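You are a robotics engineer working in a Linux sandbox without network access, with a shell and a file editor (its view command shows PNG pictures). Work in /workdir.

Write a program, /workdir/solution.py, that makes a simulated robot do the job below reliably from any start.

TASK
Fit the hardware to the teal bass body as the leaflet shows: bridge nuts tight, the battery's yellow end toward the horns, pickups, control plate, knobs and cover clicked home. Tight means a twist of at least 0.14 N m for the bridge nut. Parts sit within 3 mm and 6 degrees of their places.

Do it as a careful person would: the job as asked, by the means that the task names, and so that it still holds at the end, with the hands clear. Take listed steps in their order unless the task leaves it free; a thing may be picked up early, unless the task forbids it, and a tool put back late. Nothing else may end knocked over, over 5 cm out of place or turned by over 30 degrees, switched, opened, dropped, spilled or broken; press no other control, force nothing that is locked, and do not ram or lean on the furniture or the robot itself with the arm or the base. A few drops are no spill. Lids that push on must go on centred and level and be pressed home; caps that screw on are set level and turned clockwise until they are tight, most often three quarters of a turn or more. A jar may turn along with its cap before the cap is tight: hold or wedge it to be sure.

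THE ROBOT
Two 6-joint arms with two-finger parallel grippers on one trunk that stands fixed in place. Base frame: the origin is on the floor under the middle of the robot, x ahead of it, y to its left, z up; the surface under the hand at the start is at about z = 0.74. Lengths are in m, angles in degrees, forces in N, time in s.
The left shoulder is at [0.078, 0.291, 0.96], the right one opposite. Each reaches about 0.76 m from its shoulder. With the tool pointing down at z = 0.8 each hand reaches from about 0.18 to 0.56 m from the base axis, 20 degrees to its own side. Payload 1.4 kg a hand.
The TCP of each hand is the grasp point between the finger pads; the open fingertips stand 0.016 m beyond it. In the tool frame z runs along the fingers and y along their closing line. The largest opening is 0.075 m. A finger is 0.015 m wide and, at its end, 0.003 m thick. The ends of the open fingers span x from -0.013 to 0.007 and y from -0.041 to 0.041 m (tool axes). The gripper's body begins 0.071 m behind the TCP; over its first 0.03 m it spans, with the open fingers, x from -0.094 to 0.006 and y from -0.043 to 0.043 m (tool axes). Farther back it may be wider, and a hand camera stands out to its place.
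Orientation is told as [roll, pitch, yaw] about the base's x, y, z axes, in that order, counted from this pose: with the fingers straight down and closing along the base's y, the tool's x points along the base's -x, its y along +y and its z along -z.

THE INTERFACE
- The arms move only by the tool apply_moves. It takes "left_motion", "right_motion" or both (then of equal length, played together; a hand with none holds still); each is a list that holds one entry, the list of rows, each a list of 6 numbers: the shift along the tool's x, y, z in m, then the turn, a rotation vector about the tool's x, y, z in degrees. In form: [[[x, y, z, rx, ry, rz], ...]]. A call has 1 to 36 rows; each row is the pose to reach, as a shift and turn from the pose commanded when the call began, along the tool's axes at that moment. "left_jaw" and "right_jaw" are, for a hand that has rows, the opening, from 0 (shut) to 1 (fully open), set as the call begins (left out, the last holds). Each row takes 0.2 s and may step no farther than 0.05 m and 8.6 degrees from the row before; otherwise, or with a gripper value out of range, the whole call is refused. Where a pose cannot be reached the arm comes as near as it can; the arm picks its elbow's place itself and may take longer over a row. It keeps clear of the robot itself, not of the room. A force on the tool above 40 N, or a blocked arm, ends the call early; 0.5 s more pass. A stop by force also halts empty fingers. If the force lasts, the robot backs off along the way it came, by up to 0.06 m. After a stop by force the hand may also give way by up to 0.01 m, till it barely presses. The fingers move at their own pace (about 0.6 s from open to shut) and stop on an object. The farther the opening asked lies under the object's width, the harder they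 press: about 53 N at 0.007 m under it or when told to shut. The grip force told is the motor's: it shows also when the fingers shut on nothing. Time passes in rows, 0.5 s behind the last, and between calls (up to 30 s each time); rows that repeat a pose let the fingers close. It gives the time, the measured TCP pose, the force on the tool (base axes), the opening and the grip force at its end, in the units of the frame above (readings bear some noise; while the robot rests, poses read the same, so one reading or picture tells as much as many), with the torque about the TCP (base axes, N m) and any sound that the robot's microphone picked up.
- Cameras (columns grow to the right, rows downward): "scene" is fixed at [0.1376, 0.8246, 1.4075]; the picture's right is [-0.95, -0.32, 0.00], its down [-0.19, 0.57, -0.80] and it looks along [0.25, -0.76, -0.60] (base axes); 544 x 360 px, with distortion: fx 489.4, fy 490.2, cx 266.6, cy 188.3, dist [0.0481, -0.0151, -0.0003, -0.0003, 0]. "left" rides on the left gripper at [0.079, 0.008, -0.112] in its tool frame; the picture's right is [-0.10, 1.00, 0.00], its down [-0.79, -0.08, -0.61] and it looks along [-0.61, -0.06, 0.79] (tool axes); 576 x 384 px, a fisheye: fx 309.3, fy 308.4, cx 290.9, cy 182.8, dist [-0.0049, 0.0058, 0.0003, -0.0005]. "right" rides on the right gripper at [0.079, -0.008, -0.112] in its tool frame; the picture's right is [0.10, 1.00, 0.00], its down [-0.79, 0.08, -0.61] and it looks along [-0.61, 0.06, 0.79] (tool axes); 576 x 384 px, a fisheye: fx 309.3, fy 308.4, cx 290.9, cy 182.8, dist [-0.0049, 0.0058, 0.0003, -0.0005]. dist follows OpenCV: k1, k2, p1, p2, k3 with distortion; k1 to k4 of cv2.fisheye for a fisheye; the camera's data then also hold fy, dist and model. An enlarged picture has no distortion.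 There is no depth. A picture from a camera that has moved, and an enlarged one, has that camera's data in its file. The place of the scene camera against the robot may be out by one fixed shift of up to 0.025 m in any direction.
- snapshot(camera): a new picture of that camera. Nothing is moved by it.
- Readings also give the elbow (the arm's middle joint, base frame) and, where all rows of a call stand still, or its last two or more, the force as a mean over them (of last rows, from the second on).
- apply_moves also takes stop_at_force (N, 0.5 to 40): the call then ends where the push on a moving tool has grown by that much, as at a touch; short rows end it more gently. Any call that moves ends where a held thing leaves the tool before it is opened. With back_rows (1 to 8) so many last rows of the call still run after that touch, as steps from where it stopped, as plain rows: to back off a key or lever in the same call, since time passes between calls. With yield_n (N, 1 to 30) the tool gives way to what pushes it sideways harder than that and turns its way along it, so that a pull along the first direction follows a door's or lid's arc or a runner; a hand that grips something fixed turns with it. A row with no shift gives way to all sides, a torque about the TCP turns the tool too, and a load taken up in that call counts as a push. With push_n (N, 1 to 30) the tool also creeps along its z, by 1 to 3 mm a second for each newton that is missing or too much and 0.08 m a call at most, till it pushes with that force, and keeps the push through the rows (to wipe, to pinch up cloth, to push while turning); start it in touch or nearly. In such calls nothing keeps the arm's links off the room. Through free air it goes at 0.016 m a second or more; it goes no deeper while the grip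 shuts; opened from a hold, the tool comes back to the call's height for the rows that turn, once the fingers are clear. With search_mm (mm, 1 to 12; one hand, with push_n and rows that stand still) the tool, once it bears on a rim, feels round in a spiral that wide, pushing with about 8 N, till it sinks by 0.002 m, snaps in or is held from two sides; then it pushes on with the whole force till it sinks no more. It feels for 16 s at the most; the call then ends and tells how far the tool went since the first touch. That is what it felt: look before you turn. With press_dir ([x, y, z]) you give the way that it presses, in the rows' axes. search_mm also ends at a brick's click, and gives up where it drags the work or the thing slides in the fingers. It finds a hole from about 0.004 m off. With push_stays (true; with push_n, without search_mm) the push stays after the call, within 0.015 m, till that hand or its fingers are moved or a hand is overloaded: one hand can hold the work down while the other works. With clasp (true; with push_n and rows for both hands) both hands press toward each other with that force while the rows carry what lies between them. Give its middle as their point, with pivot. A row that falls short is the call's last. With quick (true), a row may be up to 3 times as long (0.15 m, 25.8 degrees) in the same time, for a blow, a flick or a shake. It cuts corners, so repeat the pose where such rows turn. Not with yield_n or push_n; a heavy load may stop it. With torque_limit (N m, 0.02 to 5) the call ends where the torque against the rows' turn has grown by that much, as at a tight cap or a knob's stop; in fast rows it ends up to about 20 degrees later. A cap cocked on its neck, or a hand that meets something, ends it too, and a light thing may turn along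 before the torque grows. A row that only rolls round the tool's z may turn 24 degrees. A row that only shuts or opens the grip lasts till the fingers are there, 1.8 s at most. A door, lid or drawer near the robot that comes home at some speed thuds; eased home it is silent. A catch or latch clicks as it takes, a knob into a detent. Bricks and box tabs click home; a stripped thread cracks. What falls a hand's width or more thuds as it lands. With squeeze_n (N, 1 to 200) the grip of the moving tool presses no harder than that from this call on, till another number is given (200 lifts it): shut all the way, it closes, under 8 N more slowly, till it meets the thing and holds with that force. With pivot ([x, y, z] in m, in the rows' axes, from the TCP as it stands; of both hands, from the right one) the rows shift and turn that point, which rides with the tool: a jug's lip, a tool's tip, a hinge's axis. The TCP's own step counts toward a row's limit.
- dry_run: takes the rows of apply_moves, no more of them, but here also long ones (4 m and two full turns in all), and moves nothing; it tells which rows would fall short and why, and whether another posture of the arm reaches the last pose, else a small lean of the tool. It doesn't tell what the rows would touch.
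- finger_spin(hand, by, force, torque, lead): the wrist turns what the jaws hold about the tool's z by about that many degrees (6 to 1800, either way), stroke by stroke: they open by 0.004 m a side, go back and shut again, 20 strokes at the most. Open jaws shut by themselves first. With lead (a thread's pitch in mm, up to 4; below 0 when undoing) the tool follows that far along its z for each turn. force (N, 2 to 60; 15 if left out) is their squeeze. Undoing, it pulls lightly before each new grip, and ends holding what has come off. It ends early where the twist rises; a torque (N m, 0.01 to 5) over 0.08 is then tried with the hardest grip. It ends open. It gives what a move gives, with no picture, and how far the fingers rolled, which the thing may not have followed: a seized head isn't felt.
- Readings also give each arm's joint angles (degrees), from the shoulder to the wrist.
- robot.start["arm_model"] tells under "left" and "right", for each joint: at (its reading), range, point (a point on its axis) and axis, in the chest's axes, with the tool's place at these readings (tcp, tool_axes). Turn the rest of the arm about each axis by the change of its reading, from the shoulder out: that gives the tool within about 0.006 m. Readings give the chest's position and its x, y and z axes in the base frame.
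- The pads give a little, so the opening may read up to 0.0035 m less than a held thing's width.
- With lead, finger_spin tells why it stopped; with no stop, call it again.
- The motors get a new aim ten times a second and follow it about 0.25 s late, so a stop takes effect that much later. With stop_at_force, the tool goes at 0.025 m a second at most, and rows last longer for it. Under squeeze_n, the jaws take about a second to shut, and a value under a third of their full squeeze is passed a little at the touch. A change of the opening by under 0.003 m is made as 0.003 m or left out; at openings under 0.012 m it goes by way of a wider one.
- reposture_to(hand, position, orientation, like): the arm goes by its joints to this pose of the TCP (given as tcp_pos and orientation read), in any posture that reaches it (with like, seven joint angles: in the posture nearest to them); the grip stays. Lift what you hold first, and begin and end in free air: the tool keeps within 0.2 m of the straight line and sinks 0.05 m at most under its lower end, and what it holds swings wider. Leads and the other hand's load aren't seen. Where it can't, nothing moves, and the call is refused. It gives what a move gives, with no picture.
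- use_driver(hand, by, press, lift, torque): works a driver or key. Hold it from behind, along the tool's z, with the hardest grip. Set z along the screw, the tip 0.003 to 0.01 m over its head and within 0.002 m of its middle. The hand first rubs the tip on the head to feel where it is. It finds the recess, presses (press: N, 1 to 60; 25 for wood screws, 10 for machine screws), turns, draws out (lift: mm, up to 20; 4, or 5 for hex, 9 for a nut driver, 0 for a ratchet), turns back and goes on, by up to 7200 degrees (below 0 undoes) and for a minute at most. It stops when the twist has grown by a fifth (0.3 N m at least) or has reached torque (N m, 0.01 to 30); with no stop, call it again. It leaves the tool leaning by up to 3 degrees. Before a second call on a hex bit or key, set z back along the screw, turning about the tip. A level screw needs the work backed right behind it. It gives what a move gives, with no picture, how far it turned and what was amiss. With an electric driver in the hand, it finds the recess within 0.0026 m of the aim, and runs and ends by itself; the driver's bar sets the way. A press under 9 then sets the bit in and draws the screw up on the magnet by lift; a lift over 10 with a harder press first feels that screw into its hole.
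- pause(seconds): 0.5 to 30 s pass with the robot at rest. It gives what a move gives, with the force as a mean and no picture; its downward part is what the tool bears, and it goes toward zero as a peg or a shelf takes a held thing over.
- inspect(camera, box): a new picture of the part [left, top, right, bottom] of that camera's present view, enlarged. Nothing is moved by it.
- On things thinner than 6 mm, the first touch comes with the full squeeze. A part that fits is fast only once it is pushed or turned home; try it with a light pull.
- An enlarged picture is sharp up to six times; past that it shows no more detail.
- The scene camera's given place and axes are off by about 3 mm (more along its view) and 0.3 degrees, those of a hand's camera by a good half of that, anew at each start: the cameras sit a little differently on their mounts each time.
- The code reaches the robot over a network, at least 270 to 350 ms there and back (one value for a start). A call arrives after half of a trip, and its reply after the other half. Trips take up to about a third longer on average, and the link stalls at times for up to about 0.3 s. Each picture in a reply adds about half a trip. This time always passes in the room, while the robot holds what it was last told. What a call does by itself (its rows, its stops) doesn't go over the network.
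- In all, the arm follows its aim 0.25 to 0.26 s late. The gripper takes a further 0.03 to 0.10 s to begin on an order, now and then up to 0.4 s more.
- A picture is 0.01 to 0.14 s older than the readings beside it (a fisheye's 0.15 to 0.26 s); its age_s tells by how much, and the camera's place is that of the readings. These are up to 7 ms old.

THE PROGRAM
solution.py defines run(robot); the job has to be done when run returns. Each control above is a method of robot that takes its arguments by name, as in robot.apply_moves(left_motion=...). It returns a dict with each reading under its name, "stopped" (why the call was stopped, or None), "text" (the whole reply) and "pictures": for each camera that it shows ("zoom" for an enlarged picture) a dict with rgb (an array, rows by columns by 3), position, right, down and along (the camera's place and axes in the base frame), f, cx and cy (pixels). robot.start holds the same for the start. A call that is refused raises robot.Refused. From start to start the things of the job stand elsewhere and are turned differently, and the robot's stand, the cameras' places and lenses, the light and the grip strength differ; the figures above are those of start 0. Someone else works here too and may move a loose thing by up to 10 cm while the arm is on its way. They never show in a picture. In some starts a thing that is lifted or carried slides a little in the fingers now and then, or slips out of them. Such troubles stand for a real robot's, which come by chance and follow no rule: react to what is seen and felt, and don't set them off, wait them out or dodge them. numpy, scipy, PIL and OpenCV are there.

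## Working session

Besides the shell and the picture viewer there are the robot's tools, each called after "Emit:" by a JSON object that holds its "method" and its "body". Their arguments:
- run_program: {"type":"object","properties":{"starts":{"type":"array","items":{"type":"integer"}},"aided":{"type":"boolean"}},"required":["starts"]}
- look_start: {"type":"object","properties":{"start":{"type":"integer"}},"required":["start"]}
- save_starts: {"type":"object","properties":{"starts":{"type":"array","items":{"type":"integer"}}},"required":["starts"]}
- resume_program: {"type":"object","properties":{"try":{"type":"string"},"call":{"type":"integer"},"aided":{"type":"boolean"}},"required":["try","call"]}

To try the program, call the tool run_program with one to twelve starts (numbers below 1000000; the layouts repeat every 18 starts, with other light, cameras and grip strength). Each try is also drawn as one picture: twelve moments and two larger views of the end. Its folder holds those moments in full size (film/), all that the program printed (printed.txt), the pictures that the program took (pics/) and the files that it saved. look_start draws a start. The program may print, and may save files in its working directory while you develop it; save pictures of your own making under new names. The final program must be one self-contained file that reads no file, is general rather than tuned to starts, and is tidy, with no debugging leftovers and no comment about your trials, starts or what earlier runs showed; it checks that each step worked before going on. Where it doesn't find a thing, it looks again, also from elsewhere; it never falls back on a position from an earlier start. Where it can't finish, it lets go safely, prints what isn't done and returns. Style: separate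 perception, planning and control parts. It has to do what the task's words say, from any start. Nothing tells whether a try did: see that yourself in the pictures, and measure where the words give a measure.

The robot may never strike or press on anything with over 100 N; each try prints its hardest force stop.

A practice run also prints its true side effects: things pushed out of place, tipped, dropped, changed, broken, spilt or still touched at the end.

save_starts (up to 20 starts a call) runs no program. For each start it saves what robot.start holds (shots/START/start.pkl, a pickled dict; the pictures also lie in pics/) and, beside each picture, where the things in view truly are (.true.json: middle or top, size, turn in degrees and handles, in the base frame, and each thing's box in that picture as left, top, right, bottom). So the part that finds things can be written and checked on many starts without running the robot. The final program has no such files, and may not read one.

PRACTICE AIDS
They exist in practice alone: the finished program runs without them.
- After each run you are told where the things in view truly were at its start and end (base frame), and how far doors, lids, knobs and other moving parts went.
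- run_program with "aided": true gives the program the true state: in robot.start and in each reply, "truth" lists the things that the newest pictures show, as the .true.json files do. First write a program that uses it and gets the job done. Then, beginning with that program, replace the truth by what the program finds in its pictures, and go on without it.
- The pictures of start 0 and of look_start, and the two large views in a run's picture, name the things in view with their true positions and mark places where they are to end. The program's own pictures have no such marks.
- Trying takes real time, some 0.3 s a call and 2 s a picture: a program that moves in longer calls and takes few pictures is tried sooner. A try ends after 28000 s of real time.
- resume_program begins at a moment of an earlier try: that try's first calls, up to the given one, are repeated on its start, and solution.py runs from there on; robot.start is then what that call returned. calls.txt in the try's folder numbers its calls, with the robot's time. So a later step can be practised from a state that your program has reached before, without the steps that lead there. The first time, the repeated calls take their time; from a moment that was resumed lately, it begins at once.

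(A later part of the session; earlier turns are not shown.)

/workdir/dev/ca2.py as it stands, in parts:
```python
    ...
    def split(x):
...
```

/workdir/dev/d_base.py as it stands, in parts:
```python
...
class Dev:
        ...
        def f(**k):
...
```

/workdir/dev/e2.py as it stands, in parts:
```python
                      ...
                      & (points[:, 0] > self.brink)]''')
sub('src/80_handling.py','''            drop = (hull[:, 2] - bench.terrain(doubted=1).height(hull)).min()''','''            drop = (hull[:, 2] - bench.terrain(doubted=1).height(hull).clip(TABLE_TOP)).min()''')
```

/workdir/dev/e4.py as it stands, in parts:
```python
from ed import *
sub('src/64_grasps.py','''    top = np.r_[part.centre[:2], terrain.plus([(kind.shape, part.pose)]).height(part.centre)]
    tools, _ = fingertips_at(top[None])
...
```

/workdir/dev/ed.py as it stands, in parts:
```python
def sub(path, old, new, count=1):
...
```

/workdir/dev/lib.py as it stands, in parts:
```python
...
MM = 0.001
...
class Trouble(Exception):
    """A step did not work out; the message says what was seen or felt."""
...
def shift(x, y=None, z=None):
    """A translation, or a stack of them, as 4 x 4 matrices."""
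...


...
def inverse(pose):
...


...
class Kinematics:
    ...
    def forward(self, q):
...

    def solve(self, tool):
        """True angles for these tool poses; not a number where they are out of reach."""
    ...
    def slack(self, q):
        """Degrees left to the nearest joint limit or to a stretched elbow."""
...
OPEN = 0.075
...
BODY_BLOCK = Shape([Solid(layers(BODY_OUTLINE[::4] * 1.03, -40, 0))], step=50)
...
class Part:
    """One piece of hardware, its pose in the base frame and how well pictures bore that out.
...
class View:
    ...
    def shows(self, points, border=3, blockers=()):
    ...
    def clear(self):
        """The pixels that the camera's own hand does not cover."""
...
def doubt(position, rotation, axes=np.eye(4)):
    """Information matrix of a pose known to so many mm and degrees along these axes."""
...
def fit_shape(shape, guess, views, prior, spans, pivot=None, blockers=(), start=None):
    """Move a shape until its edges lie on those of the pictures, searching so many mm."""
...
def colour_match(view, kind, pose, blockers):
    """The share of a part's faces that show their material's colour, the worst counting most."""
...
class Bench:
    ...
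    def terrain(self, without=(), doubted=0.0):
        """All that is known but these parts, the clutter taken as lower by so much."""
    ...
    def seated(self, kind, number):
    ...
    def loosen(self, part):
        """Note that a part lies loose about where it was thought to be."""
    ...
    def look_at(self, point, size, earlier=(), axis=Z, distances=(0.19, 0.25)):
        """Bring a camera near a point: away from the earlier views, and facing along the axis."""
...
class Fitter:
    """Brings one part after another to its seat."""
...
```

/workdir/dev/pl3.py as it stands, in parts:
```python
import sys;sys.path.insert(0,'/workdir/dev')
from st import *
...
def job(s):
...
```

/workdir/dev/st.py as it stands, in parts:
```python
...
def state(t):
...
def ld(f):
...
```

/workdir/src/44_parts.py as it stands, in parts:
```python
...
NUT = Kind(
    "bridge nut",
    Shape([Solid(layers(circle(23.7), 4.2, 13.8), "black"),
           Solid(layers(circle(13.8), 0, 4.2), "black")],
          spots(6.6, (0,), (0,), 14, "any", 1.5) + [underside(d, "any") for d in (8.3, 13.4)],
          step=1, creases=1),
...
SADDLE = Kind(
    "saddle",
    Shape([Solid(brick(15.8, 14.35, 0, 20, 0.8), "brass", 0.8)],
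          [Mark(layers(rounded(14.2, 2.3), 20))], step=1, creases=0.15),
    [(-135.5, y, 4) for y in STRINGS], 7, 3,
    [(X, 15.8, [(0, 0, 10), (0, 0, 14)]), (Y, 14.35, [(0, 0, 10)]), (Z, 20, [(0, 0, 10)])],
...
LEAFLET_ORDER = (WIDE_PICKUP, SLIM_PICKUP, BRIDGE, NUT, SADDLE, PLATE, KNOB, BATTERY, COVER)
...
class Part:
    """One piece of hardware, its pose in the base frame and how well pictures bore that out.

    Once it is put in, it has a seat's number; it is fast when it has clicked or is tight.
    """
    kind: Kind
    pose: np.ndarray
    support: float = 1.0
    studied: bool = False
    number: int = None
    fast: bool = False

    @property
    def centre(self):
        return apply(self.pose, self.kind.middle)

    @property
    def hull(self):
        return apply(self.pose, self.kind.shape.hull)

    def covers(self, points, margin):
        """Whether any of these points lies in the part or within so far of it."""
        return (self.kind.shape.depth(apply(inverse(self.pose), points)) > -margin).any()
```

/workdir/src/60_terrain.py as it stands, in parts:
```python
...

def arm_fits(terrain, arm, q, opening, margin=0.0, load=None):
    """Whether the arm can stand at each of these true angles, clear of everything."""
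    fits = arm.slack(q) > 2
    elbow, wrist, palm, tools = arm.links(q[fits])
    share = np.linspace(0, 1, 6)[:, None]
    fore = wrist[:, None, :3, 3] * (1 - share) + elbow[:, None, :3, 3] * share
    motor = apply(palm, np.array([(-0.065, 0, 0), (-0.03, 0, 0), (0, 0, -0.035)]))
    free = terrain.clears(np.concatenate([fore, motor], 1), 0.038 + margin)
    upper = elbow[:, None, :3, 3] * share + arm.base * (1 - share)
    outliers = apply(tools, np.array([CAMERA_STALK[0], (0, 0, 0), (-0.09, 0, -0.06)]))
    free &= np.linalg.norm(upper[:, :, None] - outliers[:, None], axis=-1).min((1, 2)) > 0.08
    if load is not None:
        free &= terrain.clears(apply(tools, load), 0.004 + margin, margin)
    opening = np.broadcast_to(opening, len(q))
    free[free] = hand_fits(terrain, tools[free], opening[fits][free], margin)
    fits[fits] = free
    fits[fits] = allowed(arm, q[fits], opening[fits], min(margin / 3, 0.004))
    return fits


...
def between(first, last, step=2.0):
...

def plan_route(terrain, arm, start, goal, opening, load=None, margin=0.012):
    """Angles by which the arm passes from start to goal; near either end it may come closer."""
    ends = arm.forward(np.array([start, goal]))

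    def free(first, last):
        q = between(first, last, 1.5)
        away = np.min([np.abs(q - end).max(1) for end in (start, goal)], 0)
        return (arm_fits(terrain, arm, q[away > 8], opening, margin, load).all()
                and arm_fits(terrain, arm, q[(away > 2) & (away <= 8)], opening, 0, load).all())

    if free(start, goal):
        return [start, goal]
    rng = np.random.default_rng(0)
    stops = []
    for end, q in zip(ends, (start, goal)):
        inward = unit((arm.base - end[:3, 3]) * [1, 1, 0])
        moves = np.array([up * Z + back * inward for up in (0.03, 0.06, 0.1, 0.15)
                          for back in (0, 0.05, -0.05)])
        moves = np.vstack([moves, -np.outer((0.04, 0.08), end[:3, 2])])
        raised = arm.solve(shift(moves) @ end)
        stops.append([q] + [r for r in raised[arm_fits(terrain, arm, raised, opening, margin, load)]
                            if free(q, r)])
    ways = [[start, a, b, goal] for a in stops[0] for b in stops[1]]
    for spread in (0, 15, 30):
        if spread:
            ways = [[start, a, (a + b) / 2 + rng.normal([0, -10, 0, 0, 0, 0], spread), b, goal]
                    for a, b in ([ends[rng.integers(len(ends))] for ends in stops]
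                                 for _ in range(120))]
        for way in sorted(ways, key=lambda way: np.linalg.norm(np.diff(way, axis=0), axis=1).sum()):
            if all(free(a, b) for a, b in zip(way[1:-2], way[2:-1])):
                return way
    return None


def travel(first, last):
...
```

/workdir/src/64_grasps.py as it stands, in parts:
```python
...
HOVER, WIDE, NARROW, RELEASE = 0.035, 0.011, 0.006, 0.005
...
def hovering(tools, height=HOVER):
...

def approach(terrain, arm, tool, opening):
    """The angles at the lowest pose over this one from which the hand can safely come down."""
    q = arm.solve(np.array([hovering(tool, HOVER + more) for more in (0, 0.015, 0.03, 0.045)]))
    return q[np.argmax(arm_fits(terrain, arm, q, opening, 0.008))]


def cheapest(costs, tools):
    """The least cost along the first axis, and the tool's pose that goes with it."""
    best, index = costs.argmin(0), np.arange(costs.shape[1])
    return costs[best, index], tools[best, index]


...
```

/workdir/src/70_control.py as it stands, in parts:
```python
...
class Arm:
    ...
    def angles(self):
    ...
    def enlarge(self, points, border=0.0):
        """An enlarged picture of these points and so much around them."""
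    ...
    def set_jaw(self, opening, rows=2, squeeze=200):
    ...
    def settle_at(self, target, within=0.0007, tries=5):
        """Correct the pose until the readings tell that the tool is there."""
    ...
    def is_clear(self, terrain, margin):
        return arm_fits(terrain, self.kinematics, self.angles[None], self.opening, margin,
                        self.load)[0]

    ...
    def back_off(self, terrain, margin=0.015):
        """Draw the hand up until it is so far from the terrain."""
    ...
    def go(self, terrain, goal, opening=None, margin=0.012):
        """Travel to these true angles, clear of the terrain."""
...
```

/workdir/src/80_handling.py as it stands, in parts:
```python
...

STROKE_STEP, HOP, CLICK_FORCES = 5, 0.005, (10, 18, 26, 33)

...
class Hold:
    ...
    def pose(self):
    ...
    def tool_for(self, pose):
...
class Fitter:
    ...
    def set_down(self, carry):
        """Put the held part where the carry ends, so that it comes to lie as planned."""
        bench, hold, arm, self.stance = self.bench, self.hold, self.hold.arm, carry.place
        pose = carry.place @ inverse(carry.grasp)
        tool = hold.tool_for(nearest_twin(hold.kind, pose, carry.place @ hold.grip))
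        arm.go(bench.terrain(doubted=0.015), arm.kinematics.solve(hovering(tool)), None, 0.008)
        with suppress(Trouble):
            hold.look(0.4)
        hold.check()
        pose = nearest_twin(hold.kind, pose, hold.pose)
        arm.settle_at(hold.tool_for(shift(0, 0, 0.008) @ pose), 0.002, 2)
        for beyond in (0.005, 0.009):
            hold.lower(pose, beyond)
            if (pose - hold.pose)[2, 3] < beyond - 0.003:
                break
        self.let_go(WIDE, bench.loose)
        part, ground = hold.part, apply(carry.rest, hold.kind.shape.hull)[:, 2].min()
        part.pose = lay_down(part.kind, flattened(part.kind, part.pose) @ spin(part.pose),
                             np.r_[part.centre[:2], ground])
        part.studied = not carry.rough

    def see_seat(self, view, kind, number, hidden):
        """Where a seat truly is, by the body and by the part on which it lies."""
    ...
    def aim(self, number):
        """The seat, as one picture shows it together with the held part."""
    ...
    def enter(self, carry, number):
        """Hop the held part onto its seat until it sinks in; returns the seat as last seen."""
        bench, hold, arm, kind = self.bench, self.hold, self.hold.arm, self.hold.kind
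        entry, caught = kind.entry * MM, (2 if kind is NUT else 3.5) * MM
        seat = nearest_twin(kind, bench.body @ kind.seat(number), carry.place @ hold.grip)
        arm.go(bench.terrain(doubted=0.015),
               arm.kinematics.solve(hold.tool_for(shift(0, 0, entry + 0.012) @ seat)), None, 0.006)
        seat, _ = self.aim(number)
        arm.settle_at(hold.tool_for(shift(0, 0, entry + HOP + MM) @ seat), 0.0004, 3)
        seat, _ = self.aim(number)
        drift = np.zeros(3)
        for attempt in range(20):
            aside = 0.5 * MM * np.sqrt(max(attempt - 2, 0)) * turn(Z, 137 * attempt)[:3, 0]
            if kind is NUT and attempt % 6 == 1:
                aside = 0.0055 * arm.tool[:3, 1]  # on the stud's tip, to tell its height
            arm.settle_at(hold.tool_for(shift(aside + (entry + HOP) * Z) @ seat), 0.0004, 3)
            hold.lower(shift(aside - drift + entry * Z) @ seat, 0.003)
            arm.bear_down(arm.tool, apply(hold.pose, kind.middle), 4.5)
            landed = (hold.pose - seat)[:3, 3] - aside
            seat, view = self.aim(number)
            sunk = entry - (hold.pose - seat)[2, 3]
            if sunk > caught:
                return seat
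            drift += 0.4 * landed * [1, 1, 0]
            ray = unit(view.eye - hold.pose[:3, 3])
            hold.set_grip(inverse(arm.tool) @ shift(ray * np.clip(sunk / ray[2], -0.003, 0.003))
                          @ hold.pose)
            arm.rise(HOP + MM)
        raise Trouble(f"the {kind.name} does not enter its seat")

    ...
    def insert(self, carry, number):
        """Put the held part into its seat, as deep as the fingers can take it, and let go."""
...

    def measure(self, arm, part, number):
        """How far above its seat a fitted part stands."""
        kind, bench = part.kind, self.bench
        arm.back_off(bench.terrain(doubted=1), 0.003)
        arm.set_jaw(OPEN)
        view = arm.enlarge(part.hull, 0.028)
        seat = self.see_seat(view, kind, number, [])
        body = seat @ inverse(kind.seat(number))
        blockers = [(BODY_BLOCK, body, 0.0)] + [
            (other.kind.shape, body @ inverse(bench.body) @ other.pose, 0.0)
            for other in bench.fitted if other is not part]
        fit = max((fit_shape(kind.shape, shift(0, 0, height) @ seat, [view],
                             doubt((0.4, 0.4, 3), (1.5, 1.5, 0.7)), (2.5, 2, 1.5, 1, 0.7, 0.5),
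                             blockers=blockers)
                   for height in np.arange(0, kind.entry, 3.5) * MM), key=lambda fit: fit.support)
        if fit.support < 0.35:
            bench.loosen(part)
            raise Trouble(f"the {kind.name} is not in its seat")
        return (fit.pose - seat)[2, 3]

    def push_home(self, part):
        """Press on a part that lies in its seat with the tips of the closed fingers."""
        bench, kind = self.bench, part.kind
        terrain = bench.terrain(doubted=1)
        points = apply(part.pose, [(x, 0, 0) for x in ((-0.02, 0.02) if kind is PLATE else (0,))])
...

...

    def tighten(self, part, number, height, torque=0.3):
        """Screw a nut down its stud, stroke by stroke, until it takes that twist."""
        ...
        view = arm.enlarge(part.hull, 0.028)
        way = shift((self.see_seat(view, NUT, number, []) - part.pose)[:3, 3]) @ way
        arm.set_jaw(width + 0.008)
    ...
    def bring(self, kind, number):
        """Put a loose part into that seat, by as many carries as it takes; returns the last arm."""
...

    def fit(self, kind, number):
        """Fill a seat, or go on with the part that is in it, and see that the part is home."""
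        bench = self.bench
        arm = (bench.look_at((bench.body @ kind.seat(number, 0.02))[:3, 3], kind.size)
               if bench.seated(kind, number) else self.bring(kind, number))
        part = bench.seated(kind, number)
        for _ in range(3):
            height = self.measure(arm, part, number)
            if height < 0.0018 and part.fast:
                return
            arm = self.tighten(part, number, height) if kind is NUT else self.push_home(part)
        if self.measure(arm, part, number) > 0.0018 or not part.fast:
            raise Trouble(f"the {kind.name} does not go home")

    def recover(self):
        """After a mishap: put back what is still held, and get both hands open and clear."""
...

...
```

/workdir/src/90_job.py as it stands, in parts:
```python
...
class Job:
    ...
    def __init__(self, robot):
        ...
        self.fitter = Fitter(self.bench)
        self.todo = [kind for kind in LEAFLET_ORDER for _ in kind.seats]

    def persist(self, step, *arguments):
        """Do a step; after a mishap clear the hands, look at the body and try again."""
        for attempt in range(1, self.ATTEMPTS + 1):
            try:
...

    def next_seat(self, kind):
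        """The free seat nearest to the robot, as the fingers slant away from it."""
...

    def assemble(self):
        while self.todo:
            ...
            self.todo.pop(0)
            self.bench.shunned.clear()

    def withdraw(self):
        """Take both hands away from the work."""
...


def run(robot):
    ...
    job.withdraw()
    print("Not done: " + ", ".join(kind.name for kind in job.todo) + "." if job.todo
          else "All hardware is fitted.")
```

```bash
cd /workdir/dev; export OMP_NUM_THREADS=1; cat > /tmp/e1.py <<'E'
import sys;sys.path.insert(0,'/workdir/dev')
from ed import *
sub('src/60_terrain.py','''def arm_fits(terrain, arm, q, opening, margin=0.0, load=None):
    """Whether the arm can stand at each of these true angles, clear of everything."""
    fits = arm.slack(q) > 2
''','''def arm_fits(terrain, arm, q, opening, margin=0.0, load=None, slack=2):
    """Whether the arm can stand at each of these true angles, clear of everything."""
    fits = arm.slack(q) > slack
''')
between('src/60_terrain.py','def plan_route','    if free(start, goal):','''def plan_route(terrain, arm, start, goal, opening, load=None, margin=0.012):
    """Angles by which the arm passes from start to goal; near a tight end it may come closer."""
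    def fits(q, margin):
        return arm_fits(terrain, arm, q, opening, margin, load, -9).all()

    ends = np.array([start, goal])
    rooms = [next((room for room in (margin, margin / 2) if fits(end[None], room)), 0)
             for end in ends]

    def free(first, last):
        q = between(first, last, 1.2)
        away = np.abs(q - ends[:, None]).max(2)
        nearest, away = away.argmin(0), away.min(0)
        return fits(q[away > 8], margin) and all(
            fits(q[(nearest == k) & (away <= 8) & (away > (0 if room else 2))], 0.6 * room)
            for k, room in enumerate(rooms))

''')
sub('src/60_terrain.py','for end, q in zip(ends, (start, goal)):','for end, q in zip(arm.forward(ends), ends):')
sub('src/60_terrain.py','for a, b in ([ends[rng.integers(len(ends))] for ends in stops]','for a, b in ([some[rng.integers(len(some))] for some in stops]')
between('src/64_grasps.py','def approach','def cheapest','''def approach(terrain, arm, tool, opening, load=None, least=HOVER):
    """The angles at the lowest pose over this one to which the hand can safely travel."""
    q = arm.solve(np.array([hovering(tool, least + more) for more in np.arange(0, 0.05, 0.008)]))
    fits = [arm_fits(terrain, arm, q, opening, margin, load) for margin in (0.008, 0.004)]
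    return q[np.argmax(np.sum(fits, 0))]


''')
sub('src/70_control.py','''        return arm_fits(terrain, self.kinematics, self.angles[None], self.opening, margin,
                        self.load)[0]''','''        return arm_fits(terrain, self.kinematics, self.angles[None], self.opening, margin,
                        self.load, -9)[0]''')
between('src/80_handling.py','        arm.go(bench.terrain(doubted=0.015),\n               arm.kinematics.solve(hold.tool_for(shift(0, 0, entry + 0.012)','        arm.settle_at(hold.tool_for(shift(0, 0, entry + HOP + MM)','''        terrain, tool = bench.terrain(doubted=0.015), hold.tool_for(shift(0, 0, entry) @ seat)
        arm.go(terrain, approach(terrain, arm.kinematics, tool, arm.opening, arm.load, 0.012), None,
               0.008)
        seat, _ = self.aim(number)
        height = (hold.pose - seat)[2, 3]
        if height > entry + 0.017:
            arm.settle_at(hold.tool_for(shift(0, 0, height) @ seat), 0.001, 3)
''')
between('src/80_handling.py','    def measure(self','    def push_home','''    def see_fitted(self, view, part):
        """A fitted part as a view shows it, with its pose told from its seat."""
        kind, bench = part.kind, self.bench
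        seat = self.see_seat(view, kind, part.number, [])
        body = seat @ inverse(kind.seat(part.number))
        blockers = [(BODY_BLOCK, body, 0.0)] + [
            (other.kind.shape, body @ inverse(bench.body) @ other.pose, 0.0)
            for other in bench.fitted if other is not part]
        fits = [fit_shape(kind.shape, shift(0, 0, height) @ seat, [view],
                          doubt((0.4, 0.4, 3), (1.5, 1.5, 0.7)), (2.5, 2, 1.5, 1, 0.7, 0.5),
                          blockers=blockers) for height in np.arange(0, kind.entry, 3.5) * MM]
        return max((replace(fit, pose=inverse(seat) @ fit.pose) for fit in fits),
                   key=lambda fit: fit.support - 0.2 * (fit.pose[2, 3] < -0.0025))

    def measure(self, arm, part):
        """How far above its seat a fitted part stands, seen by this arm or else from elsewhere."""
        bench, views = self.bench, []
        while len(views) < 3:
            if views or arm is None:
                arm = bench.look_at(part.centre, part.kind.size, views)
            arm.back_off(bench.terrain(doubted=1), 0.003)
            if arm.opening < OPEN - 0.003:
                arm.set_jaw(OPEN)
            views.append(arm.enlarge(part.hull, 0.028))
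            fit = self.see_fitted(views[-1], part)
            if fit.support > 0.45 and fit.length > part.kind.size:
                return fit.pose[2, 3]
        bench.loosen(part)
        raise Trouble(f"the {part.kind.name} is not in its seat")

''')
sub('src/80_handling.py','def tighten(self, part, number, height','def tighten(self, part, height')
sub('src/80_handling.py','self.see_seat(view, NUT, number, [])','self.see_seat(view, NUT, part.number, [])')
between('src/80_handling.py','    def fit(self','    def recover','''    def fit(self, kind, number):
        """Fill a seat, or go on with the part that is in it, and see that the part is home."""
        arm = None if self.bench.seated(kind, number) else self.bring(kind, number)
        part = self.bench.seated(kind, number)
        height = self.measure(arm, part)
        for _ in range(5):
            if height > HOME or not part.fast:
                arm = self.tighten(part, height) if kind is NUT else self.push_home(part)
                height = self.measure(arm, part)
        if height > HOME:
            raise Trouble(f"the {kind.name} does not go home")
        if not part.fast:
            print(f"The {kind.name} is pressed home, but it was not heard to click.")

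''')
sub('src/80_handling.py','STROKE_STEP, HOP, CLICK_FORCES = 5, 0.005, (10, 18, 26, 33)','STROKE_STEP, HOP, HOME, CLICK_FORCES = 5, 0.005, 0.0018, (10, 18, 26, 33)')
between('src/90_job.py','    def assemble','    def withdraw','''    def check_saddles(self):
        """The saddles only stand in their pockets: see that each still does, or put it back."""
        for _ in range(3):
            before = list(self.bench.fitted)
            for number in range(len(SADDLE.seats)):
                self.persist(self.fitter.fit, SADDLE, number)
            if self.bench.fitted == before:
                break

    def assemble(self):
        for kind in LEAFLET_ORDER:
            for _ in kind.seats:
                self.persist(self.fitter.fit, kind, self.next_seat(kind))
            if kind in (SADDLE, LEAFLET_ORDER[-1]):
                self.check_saddles()

    def undone(self):
        """The names of the parts that are not known to be home."""
        return [kind.name for kind in LEAFLET_ORDER for number in range(len(kind.seats))
                if not getattr(self.bench.seated(kind, number), "home", False)]

''')
sub('src/90_job.py','''        self.todo = [kind for kind in LEAFLET_ORDER for _ in kind.seats]
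''','')
sub('src/90_job.py','''        for attempt in range(1, self.ATTEMPTS + 1):''','''        self.bench.shunned.clear()
        for attempt in range(1, self.ATTEMPTS + 1):''')
between('src/90_job.py','    print("Not done',None,'''    undone = job.undone()
    print("Not done: " + ", ".join(undone) + "." if undone else "All hardware is fitted.")
''')
sub('src/44_parts.py','''    fast: bool = False
''','''    fast: bool = False
    home: bool = False
''')
sub('src/44_parts.py','''    Once it is put in, it has a seat's number; it is fast when it has clicked or is tight.
''','''    Once it is put in, it has a seat's number; it is fast when it has clicked or is tight, and
    home when it has also been seen at its right height.
''')
sub('src/80_handling.py','''        if height > HOME:
            raise Trouble''','''        part.home = height <= HOME
        if not part.home:
            raise Trouble''')
E
python3 /tmp/e1.py; python3 build.py; python3 names.py; grep -n "measure\|todo" d_log.py d_run.py pl3.py
```

```text
undefined {}
unused []
unused attrs []
long [610, 614, 975, 1111, 1115, 1163, 1286, 1399, 1595, 2123, 2136, 2138, 2662, 2702, 2758]
d_log.py:45:    print('  measure',tt(),'%.1f'%(r*1e3),[(t['centre'],t['tilt']) for t in tr]);pic('meas',LAST['view'],[(part.kind.shape,shift(0,0,r)@LAST['seat'])],[(BODY_BLOCK,f.bench.body,0)])
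d_log.py:46:wrap(Fitter,'measure',a_meas);wrap(Fitter,'see_seat',lambda r,*a:LAST.update(seat=r))
d_run.py:19:        job.bench=b;job.fitter=Fitter(b);job.todo=[k for k in LEAFLET_ORDER for _ in k.seats][len(b.fitted):]
```

```bash
cd /workdir/dev; export OMP_NUM_THREADS=1; cat > m3.py <<'E'
from st import *
import collections
R=collections.defaultdict(list)
for run in sys.argv[1:]:
    files=sorted(glob.glob(run+'/v_*_meas.pkl'));i=0;pend=[]
    for l in open(run+'/log.txt'):
        if l.startswith('  measure'): pend.append((files[i],l));i+=1
        if l.startswith('CHECKPOINT') and pend:
            b=state(l.split()[-1]);f=Fitter(b);v,_=ld(pend[-1][0]);pend=[]
            last=b.fitted[-1]
            fit=f.see_fitted(v,last);R[last.kind.name+' THERE'].append((fit.support,fit.pose[2,3]*1e3,fit.length/last.kind.size,colour_match(v,last.kind,f.see_seat(v,last.kind,last.number,[])@fit.pose,[(BODY_BLOCK,b.body,0.)]+[(o.kind.shape,o.pose,0.) for o in b.fitted[:-1]])))
            for kind in LEAFLET_ORDER:
                for n in range(len(kind.seats)):
                    if b.seated(kind,n) or kind.host and not b.seated(kind.host,0): continue
                    p=Part(kind,b.body@kind.seat(n),number=n)
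                    if v.shows(p.hull).mean()<.6: continue
                    try: fit=f.see_fitted(v,p)
                    except Trouble: continue
                    R[kind.name].append((fit.support,fit.pose[2,3]*1e3,fit.length/kind.size,colour_match(v,kind,f.see_seat(v,kind,n,[])@fit.pose,[(BODY_BLOCK,b.body,0.)]+[(o.kind.shape,o.pose,0.) for o in b.fitted])))
for k,x in sorted(R.items()):
    x=np.array(x)
    if 'THERE' in k: print(k,len(x),x.min(0))
    else: print(k,len(x),x[np.argsort(-x[:,0])[:4]].round(2).tolist())
E
python3 m3.py ../runs/045_start{58,59,64,97,86} & python3 m3.py ../runs/044_start{68,69,52,53,54} > /tmp/o2; wait; cat /tmp/o2
```

```text
battery 6 [[0.62, 3.19, 1.99, 0.0], [0.55, 3.28, 2.11, 0.0], [0.49, 3.0, 1.05, 0.0], [0.45, 24.74, 1.12, 0.08]]
battery THERE 5 [ 0.64 -1.26  1.73  0.  ]
battery cover 8 [[0.52, 8.16, 3.01, 0.22], [0.47, 0.2, 1.4, 0.47], [0.4, -1.96, 1.93, 0.29], [0.39, -0.67, 2.67, 0.3]]
battery cover THERE 5 [ 0.57 -0.5   1.95  0.71]
bridge 1 [[0.08, 14.41, 2.12, 0.07]]
bridge THERE 5 [0.76 0.44 4.5  0.94]
bridge nut 10 [[0.31, -5.39, 2.65, 0.15], [0.27, -1.75, 2.91, 0.13], [0.26, -2.22, 2.9, 0.13], [0.17, 6.84, 3.65, 0.42]]
bridge nut THERE 10 [0.52 0.24 3.59 0.78]
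control plate THERE 5 [ 0.73 -0.81  2.72  0.6 ]
knob 24 [[0.28, 8.72, 3.34, 0.36], [0.26, 11.73, 2.25, 0.18], [0.22, 0.94, 3.33, 0.21], [0.22, -0.15, 3.32, 0.72]]
knob THERE 15 [ 0.6  -0.93  2.73  0.87]
saddle 59 [[0.52, 6.7, 3.03, 0.01], [0.46, 5.34, 2.8, 0.01], [0.46, 6.73, 3.03, 0.02], [0.45, 3.85, 2.83, 0.02]]
saddle THERE 20 [ 0.6  -0.8   2.34  0.79]
slim pickup 3 [[0.17, 2.84, 0.68, 0.0], [0.13, -1.95, 1.12, 0.0], [0.12, -2.12, 1.1, 0.0]]
slim pickup THERE 5 [0.71 0.12 1.76 0.  ]
wide pickup THERE 5 [ 0.78 -0.44  2.38  0.  ]
battery 5 [[0.66, 25.93, 1.25, 0.05], [0.59, 3.39, 2.01, 0.0], [0.58, 5.59, 2.21, 0.0], [0.46, 3.92, 2.21, 0.0]]
battery THERE 5 [ 0.71 -1.66  1.4   0.  ]
battery cover 9 [[0.51, 5.29, 1.86, 0.39], [0.49, 0.37, 1.44, 0.37], [0.45, -0.43, 2.75, 0.3], [0.41, 8.08, 3.0, 0.16]]
battery cover THERE 5 [ 0.65 -0.46  1.73  0.78]
bridge 2 [[0.1, 13.83, 2.02, 0.06], [0.09, 15.22, 3.17, 0.16]]
bridge THERE 5 [ 0.76 -0.14  4.01  0.95]
bridge nut 10 [[0.31, -2.09, 2.89, 0.15], [0.3, 1.96, 2.85, 0.1], [0.28, -1.91, 2.91, 0.15], [0.17, 3.98, 3.71, 0.46]]
bridge nut THERE 10 [ 0.56 -0.06  3.64  0.69]
control plate THERE 5 [ 0.67 -0.71  2.74  0.8 ]
knob 24 [[0.33, 13.27, 1.82, 0.43], [0.28, 5.1, 2.17, 0.06], [0.27, 13.09, 2.98, 0.9], [0.26, 1.14, 3.35, 0.31]]
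knob THERE 15 [ 0.57 -2.33  2.79  0.89]
saddle 63 [[0.58, -2.14, 2.32, 0.02], [0.49, 5.05, 1.11, 0.02], [0.46, 1.44, 2.59, 0.03], [0.45, 2.31, 2.41, 0.01]]
saddle THERE 20 [ 0.61 -1.14  2.31  0.75]
slim pickup 2 [[0.42, 14.53, 0.28, 0.07], [0.17, 1.31, 0.71, 0.0]]
slim pickup THERE 5 [0.74 0.09 1.76 0.  ]
wide pickup THERE 5 [ 0.73 -0.38  2.39  0.  ]
```

```bash
cd /workdir && wc -l src/*.py dev/d_*.py && cat src/90_job.py
```

```text
    27 src/00_head.py
    97 src/10_geometry.py
    92 src/20_arm.py
   189 src/30_shapes.py
    79 src/40_models.py
   166 src/44_parts.py
   216 src/50_views.py
   204 src/54_body.py
   262 src/56_recognise.py
   194 src/57_spot.py
   255 src/60_terrain.py
   403 src/64_grasps.py
   219 src/70_control.py
   303 src/76_bench.py
   473 src/80_handling.py
    79 src/90_job.py
    70 dev/d_base.py
    47 dev/d_log.py
    29 dev/d_run.py
    28 dev/d_survey.py
    59 dev/d_x1.py
    30 dev/d_x2.py
     6 dev/d_x3.py
    18 dev/d_x4.py
    18 dev/d_x5.py
    30 dev/d_x6.py
    28 dev/d_x7.py
     3 dev/d_x7b.py
    33 dev/d_x8.py
   105 dev/d_xlib.py
  3762 total


# ======================================================================================
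# The job
# ======================================================================================

class Job:
    """The steps of the leaflet, each tried again after a mishap."""

    ATTEMPTS = 15

    def __init__(self, robot):
        self.bench = Bench(robot)
        self.fitter = Fitter(self.bench)

    def persist(self, step, *arguments):
        """Do a step; after a mishap clear the hands, look at the body and try again."""
        self.bench.shunned.clear()
        for attempt in range(1, self.ATTEMPTS + 1):
            try:
                return step(*arguments)
            except Trouble as trouble:
                if self.bench.body is not None:
                    self.fitter.recover()
                if attempt == self.ATTEMPTS:
                    raise
                print(f"Trying again: {trouble}.")
                if self.bench.body is not None:
                    with suppress(Trouble):
                        self.bench.find_body_again()

    def next_seat(self, kind):
        """The free seat nearest to the robot, as the fingers slant away from it."""
        free = [number for number in range(len(kind.seats)) if not self.bench.seated(kind, number)]
        return min(free, key=lambda number: (self.bench.body @ kind.seat(number))[0, 3])

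    def prepare(self):
        self.persist(self.bench.set_up)
        self.persist(self.bench.find_parts, self.bench.floor())

    def check_saddles(self):
        """The saddles only stand in their pockets: see that each still does, or put it back."""
        for _ in range(3):
            before = list(self.bench.fitted)
            for number in range(len(SADDLE.seats)):
                self.persist(self.fitter.fit, SADDLE, number)
            if self.bench.fitted == before:
                break

    def assemble(self):
        for kind in LEAFLET_ORDER:
            for _ in kind.seats:
                self.persist(self.fitter.fit, kind, self.next_seat(kind))
            if kind in (SADDLE, LEAFLET_ORDER[-1]):
                self.check_saddles()

    def undone(self):
        """The names of the parts that are not known to be home."""
        return [kind.name for kind in LEAFLET_ORDER for number in range(len(kind.seats))
                if not getattr(self.bench.seated(kind, number), "home", False)]

    def withdraw(self):
        """Take both hands away from the work."""
        if self.bench.body is not None:
            for arm in self.bench.arms.values():
                with suppress(Trouble):
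                    arm.go(self.bench.terrain(), PARKED)


def run(robot):
    job = Job(robot)
    try:
        job.prepare()
        job.assemble()
    except Trouble as trouble:
        print(f"Stopped: {trouble}.")
    job.withdraw()
    undone = job.undone()
    print("Not done: " + ", ".join(undone) + "." if undone else "All hardware is fitted.")
```

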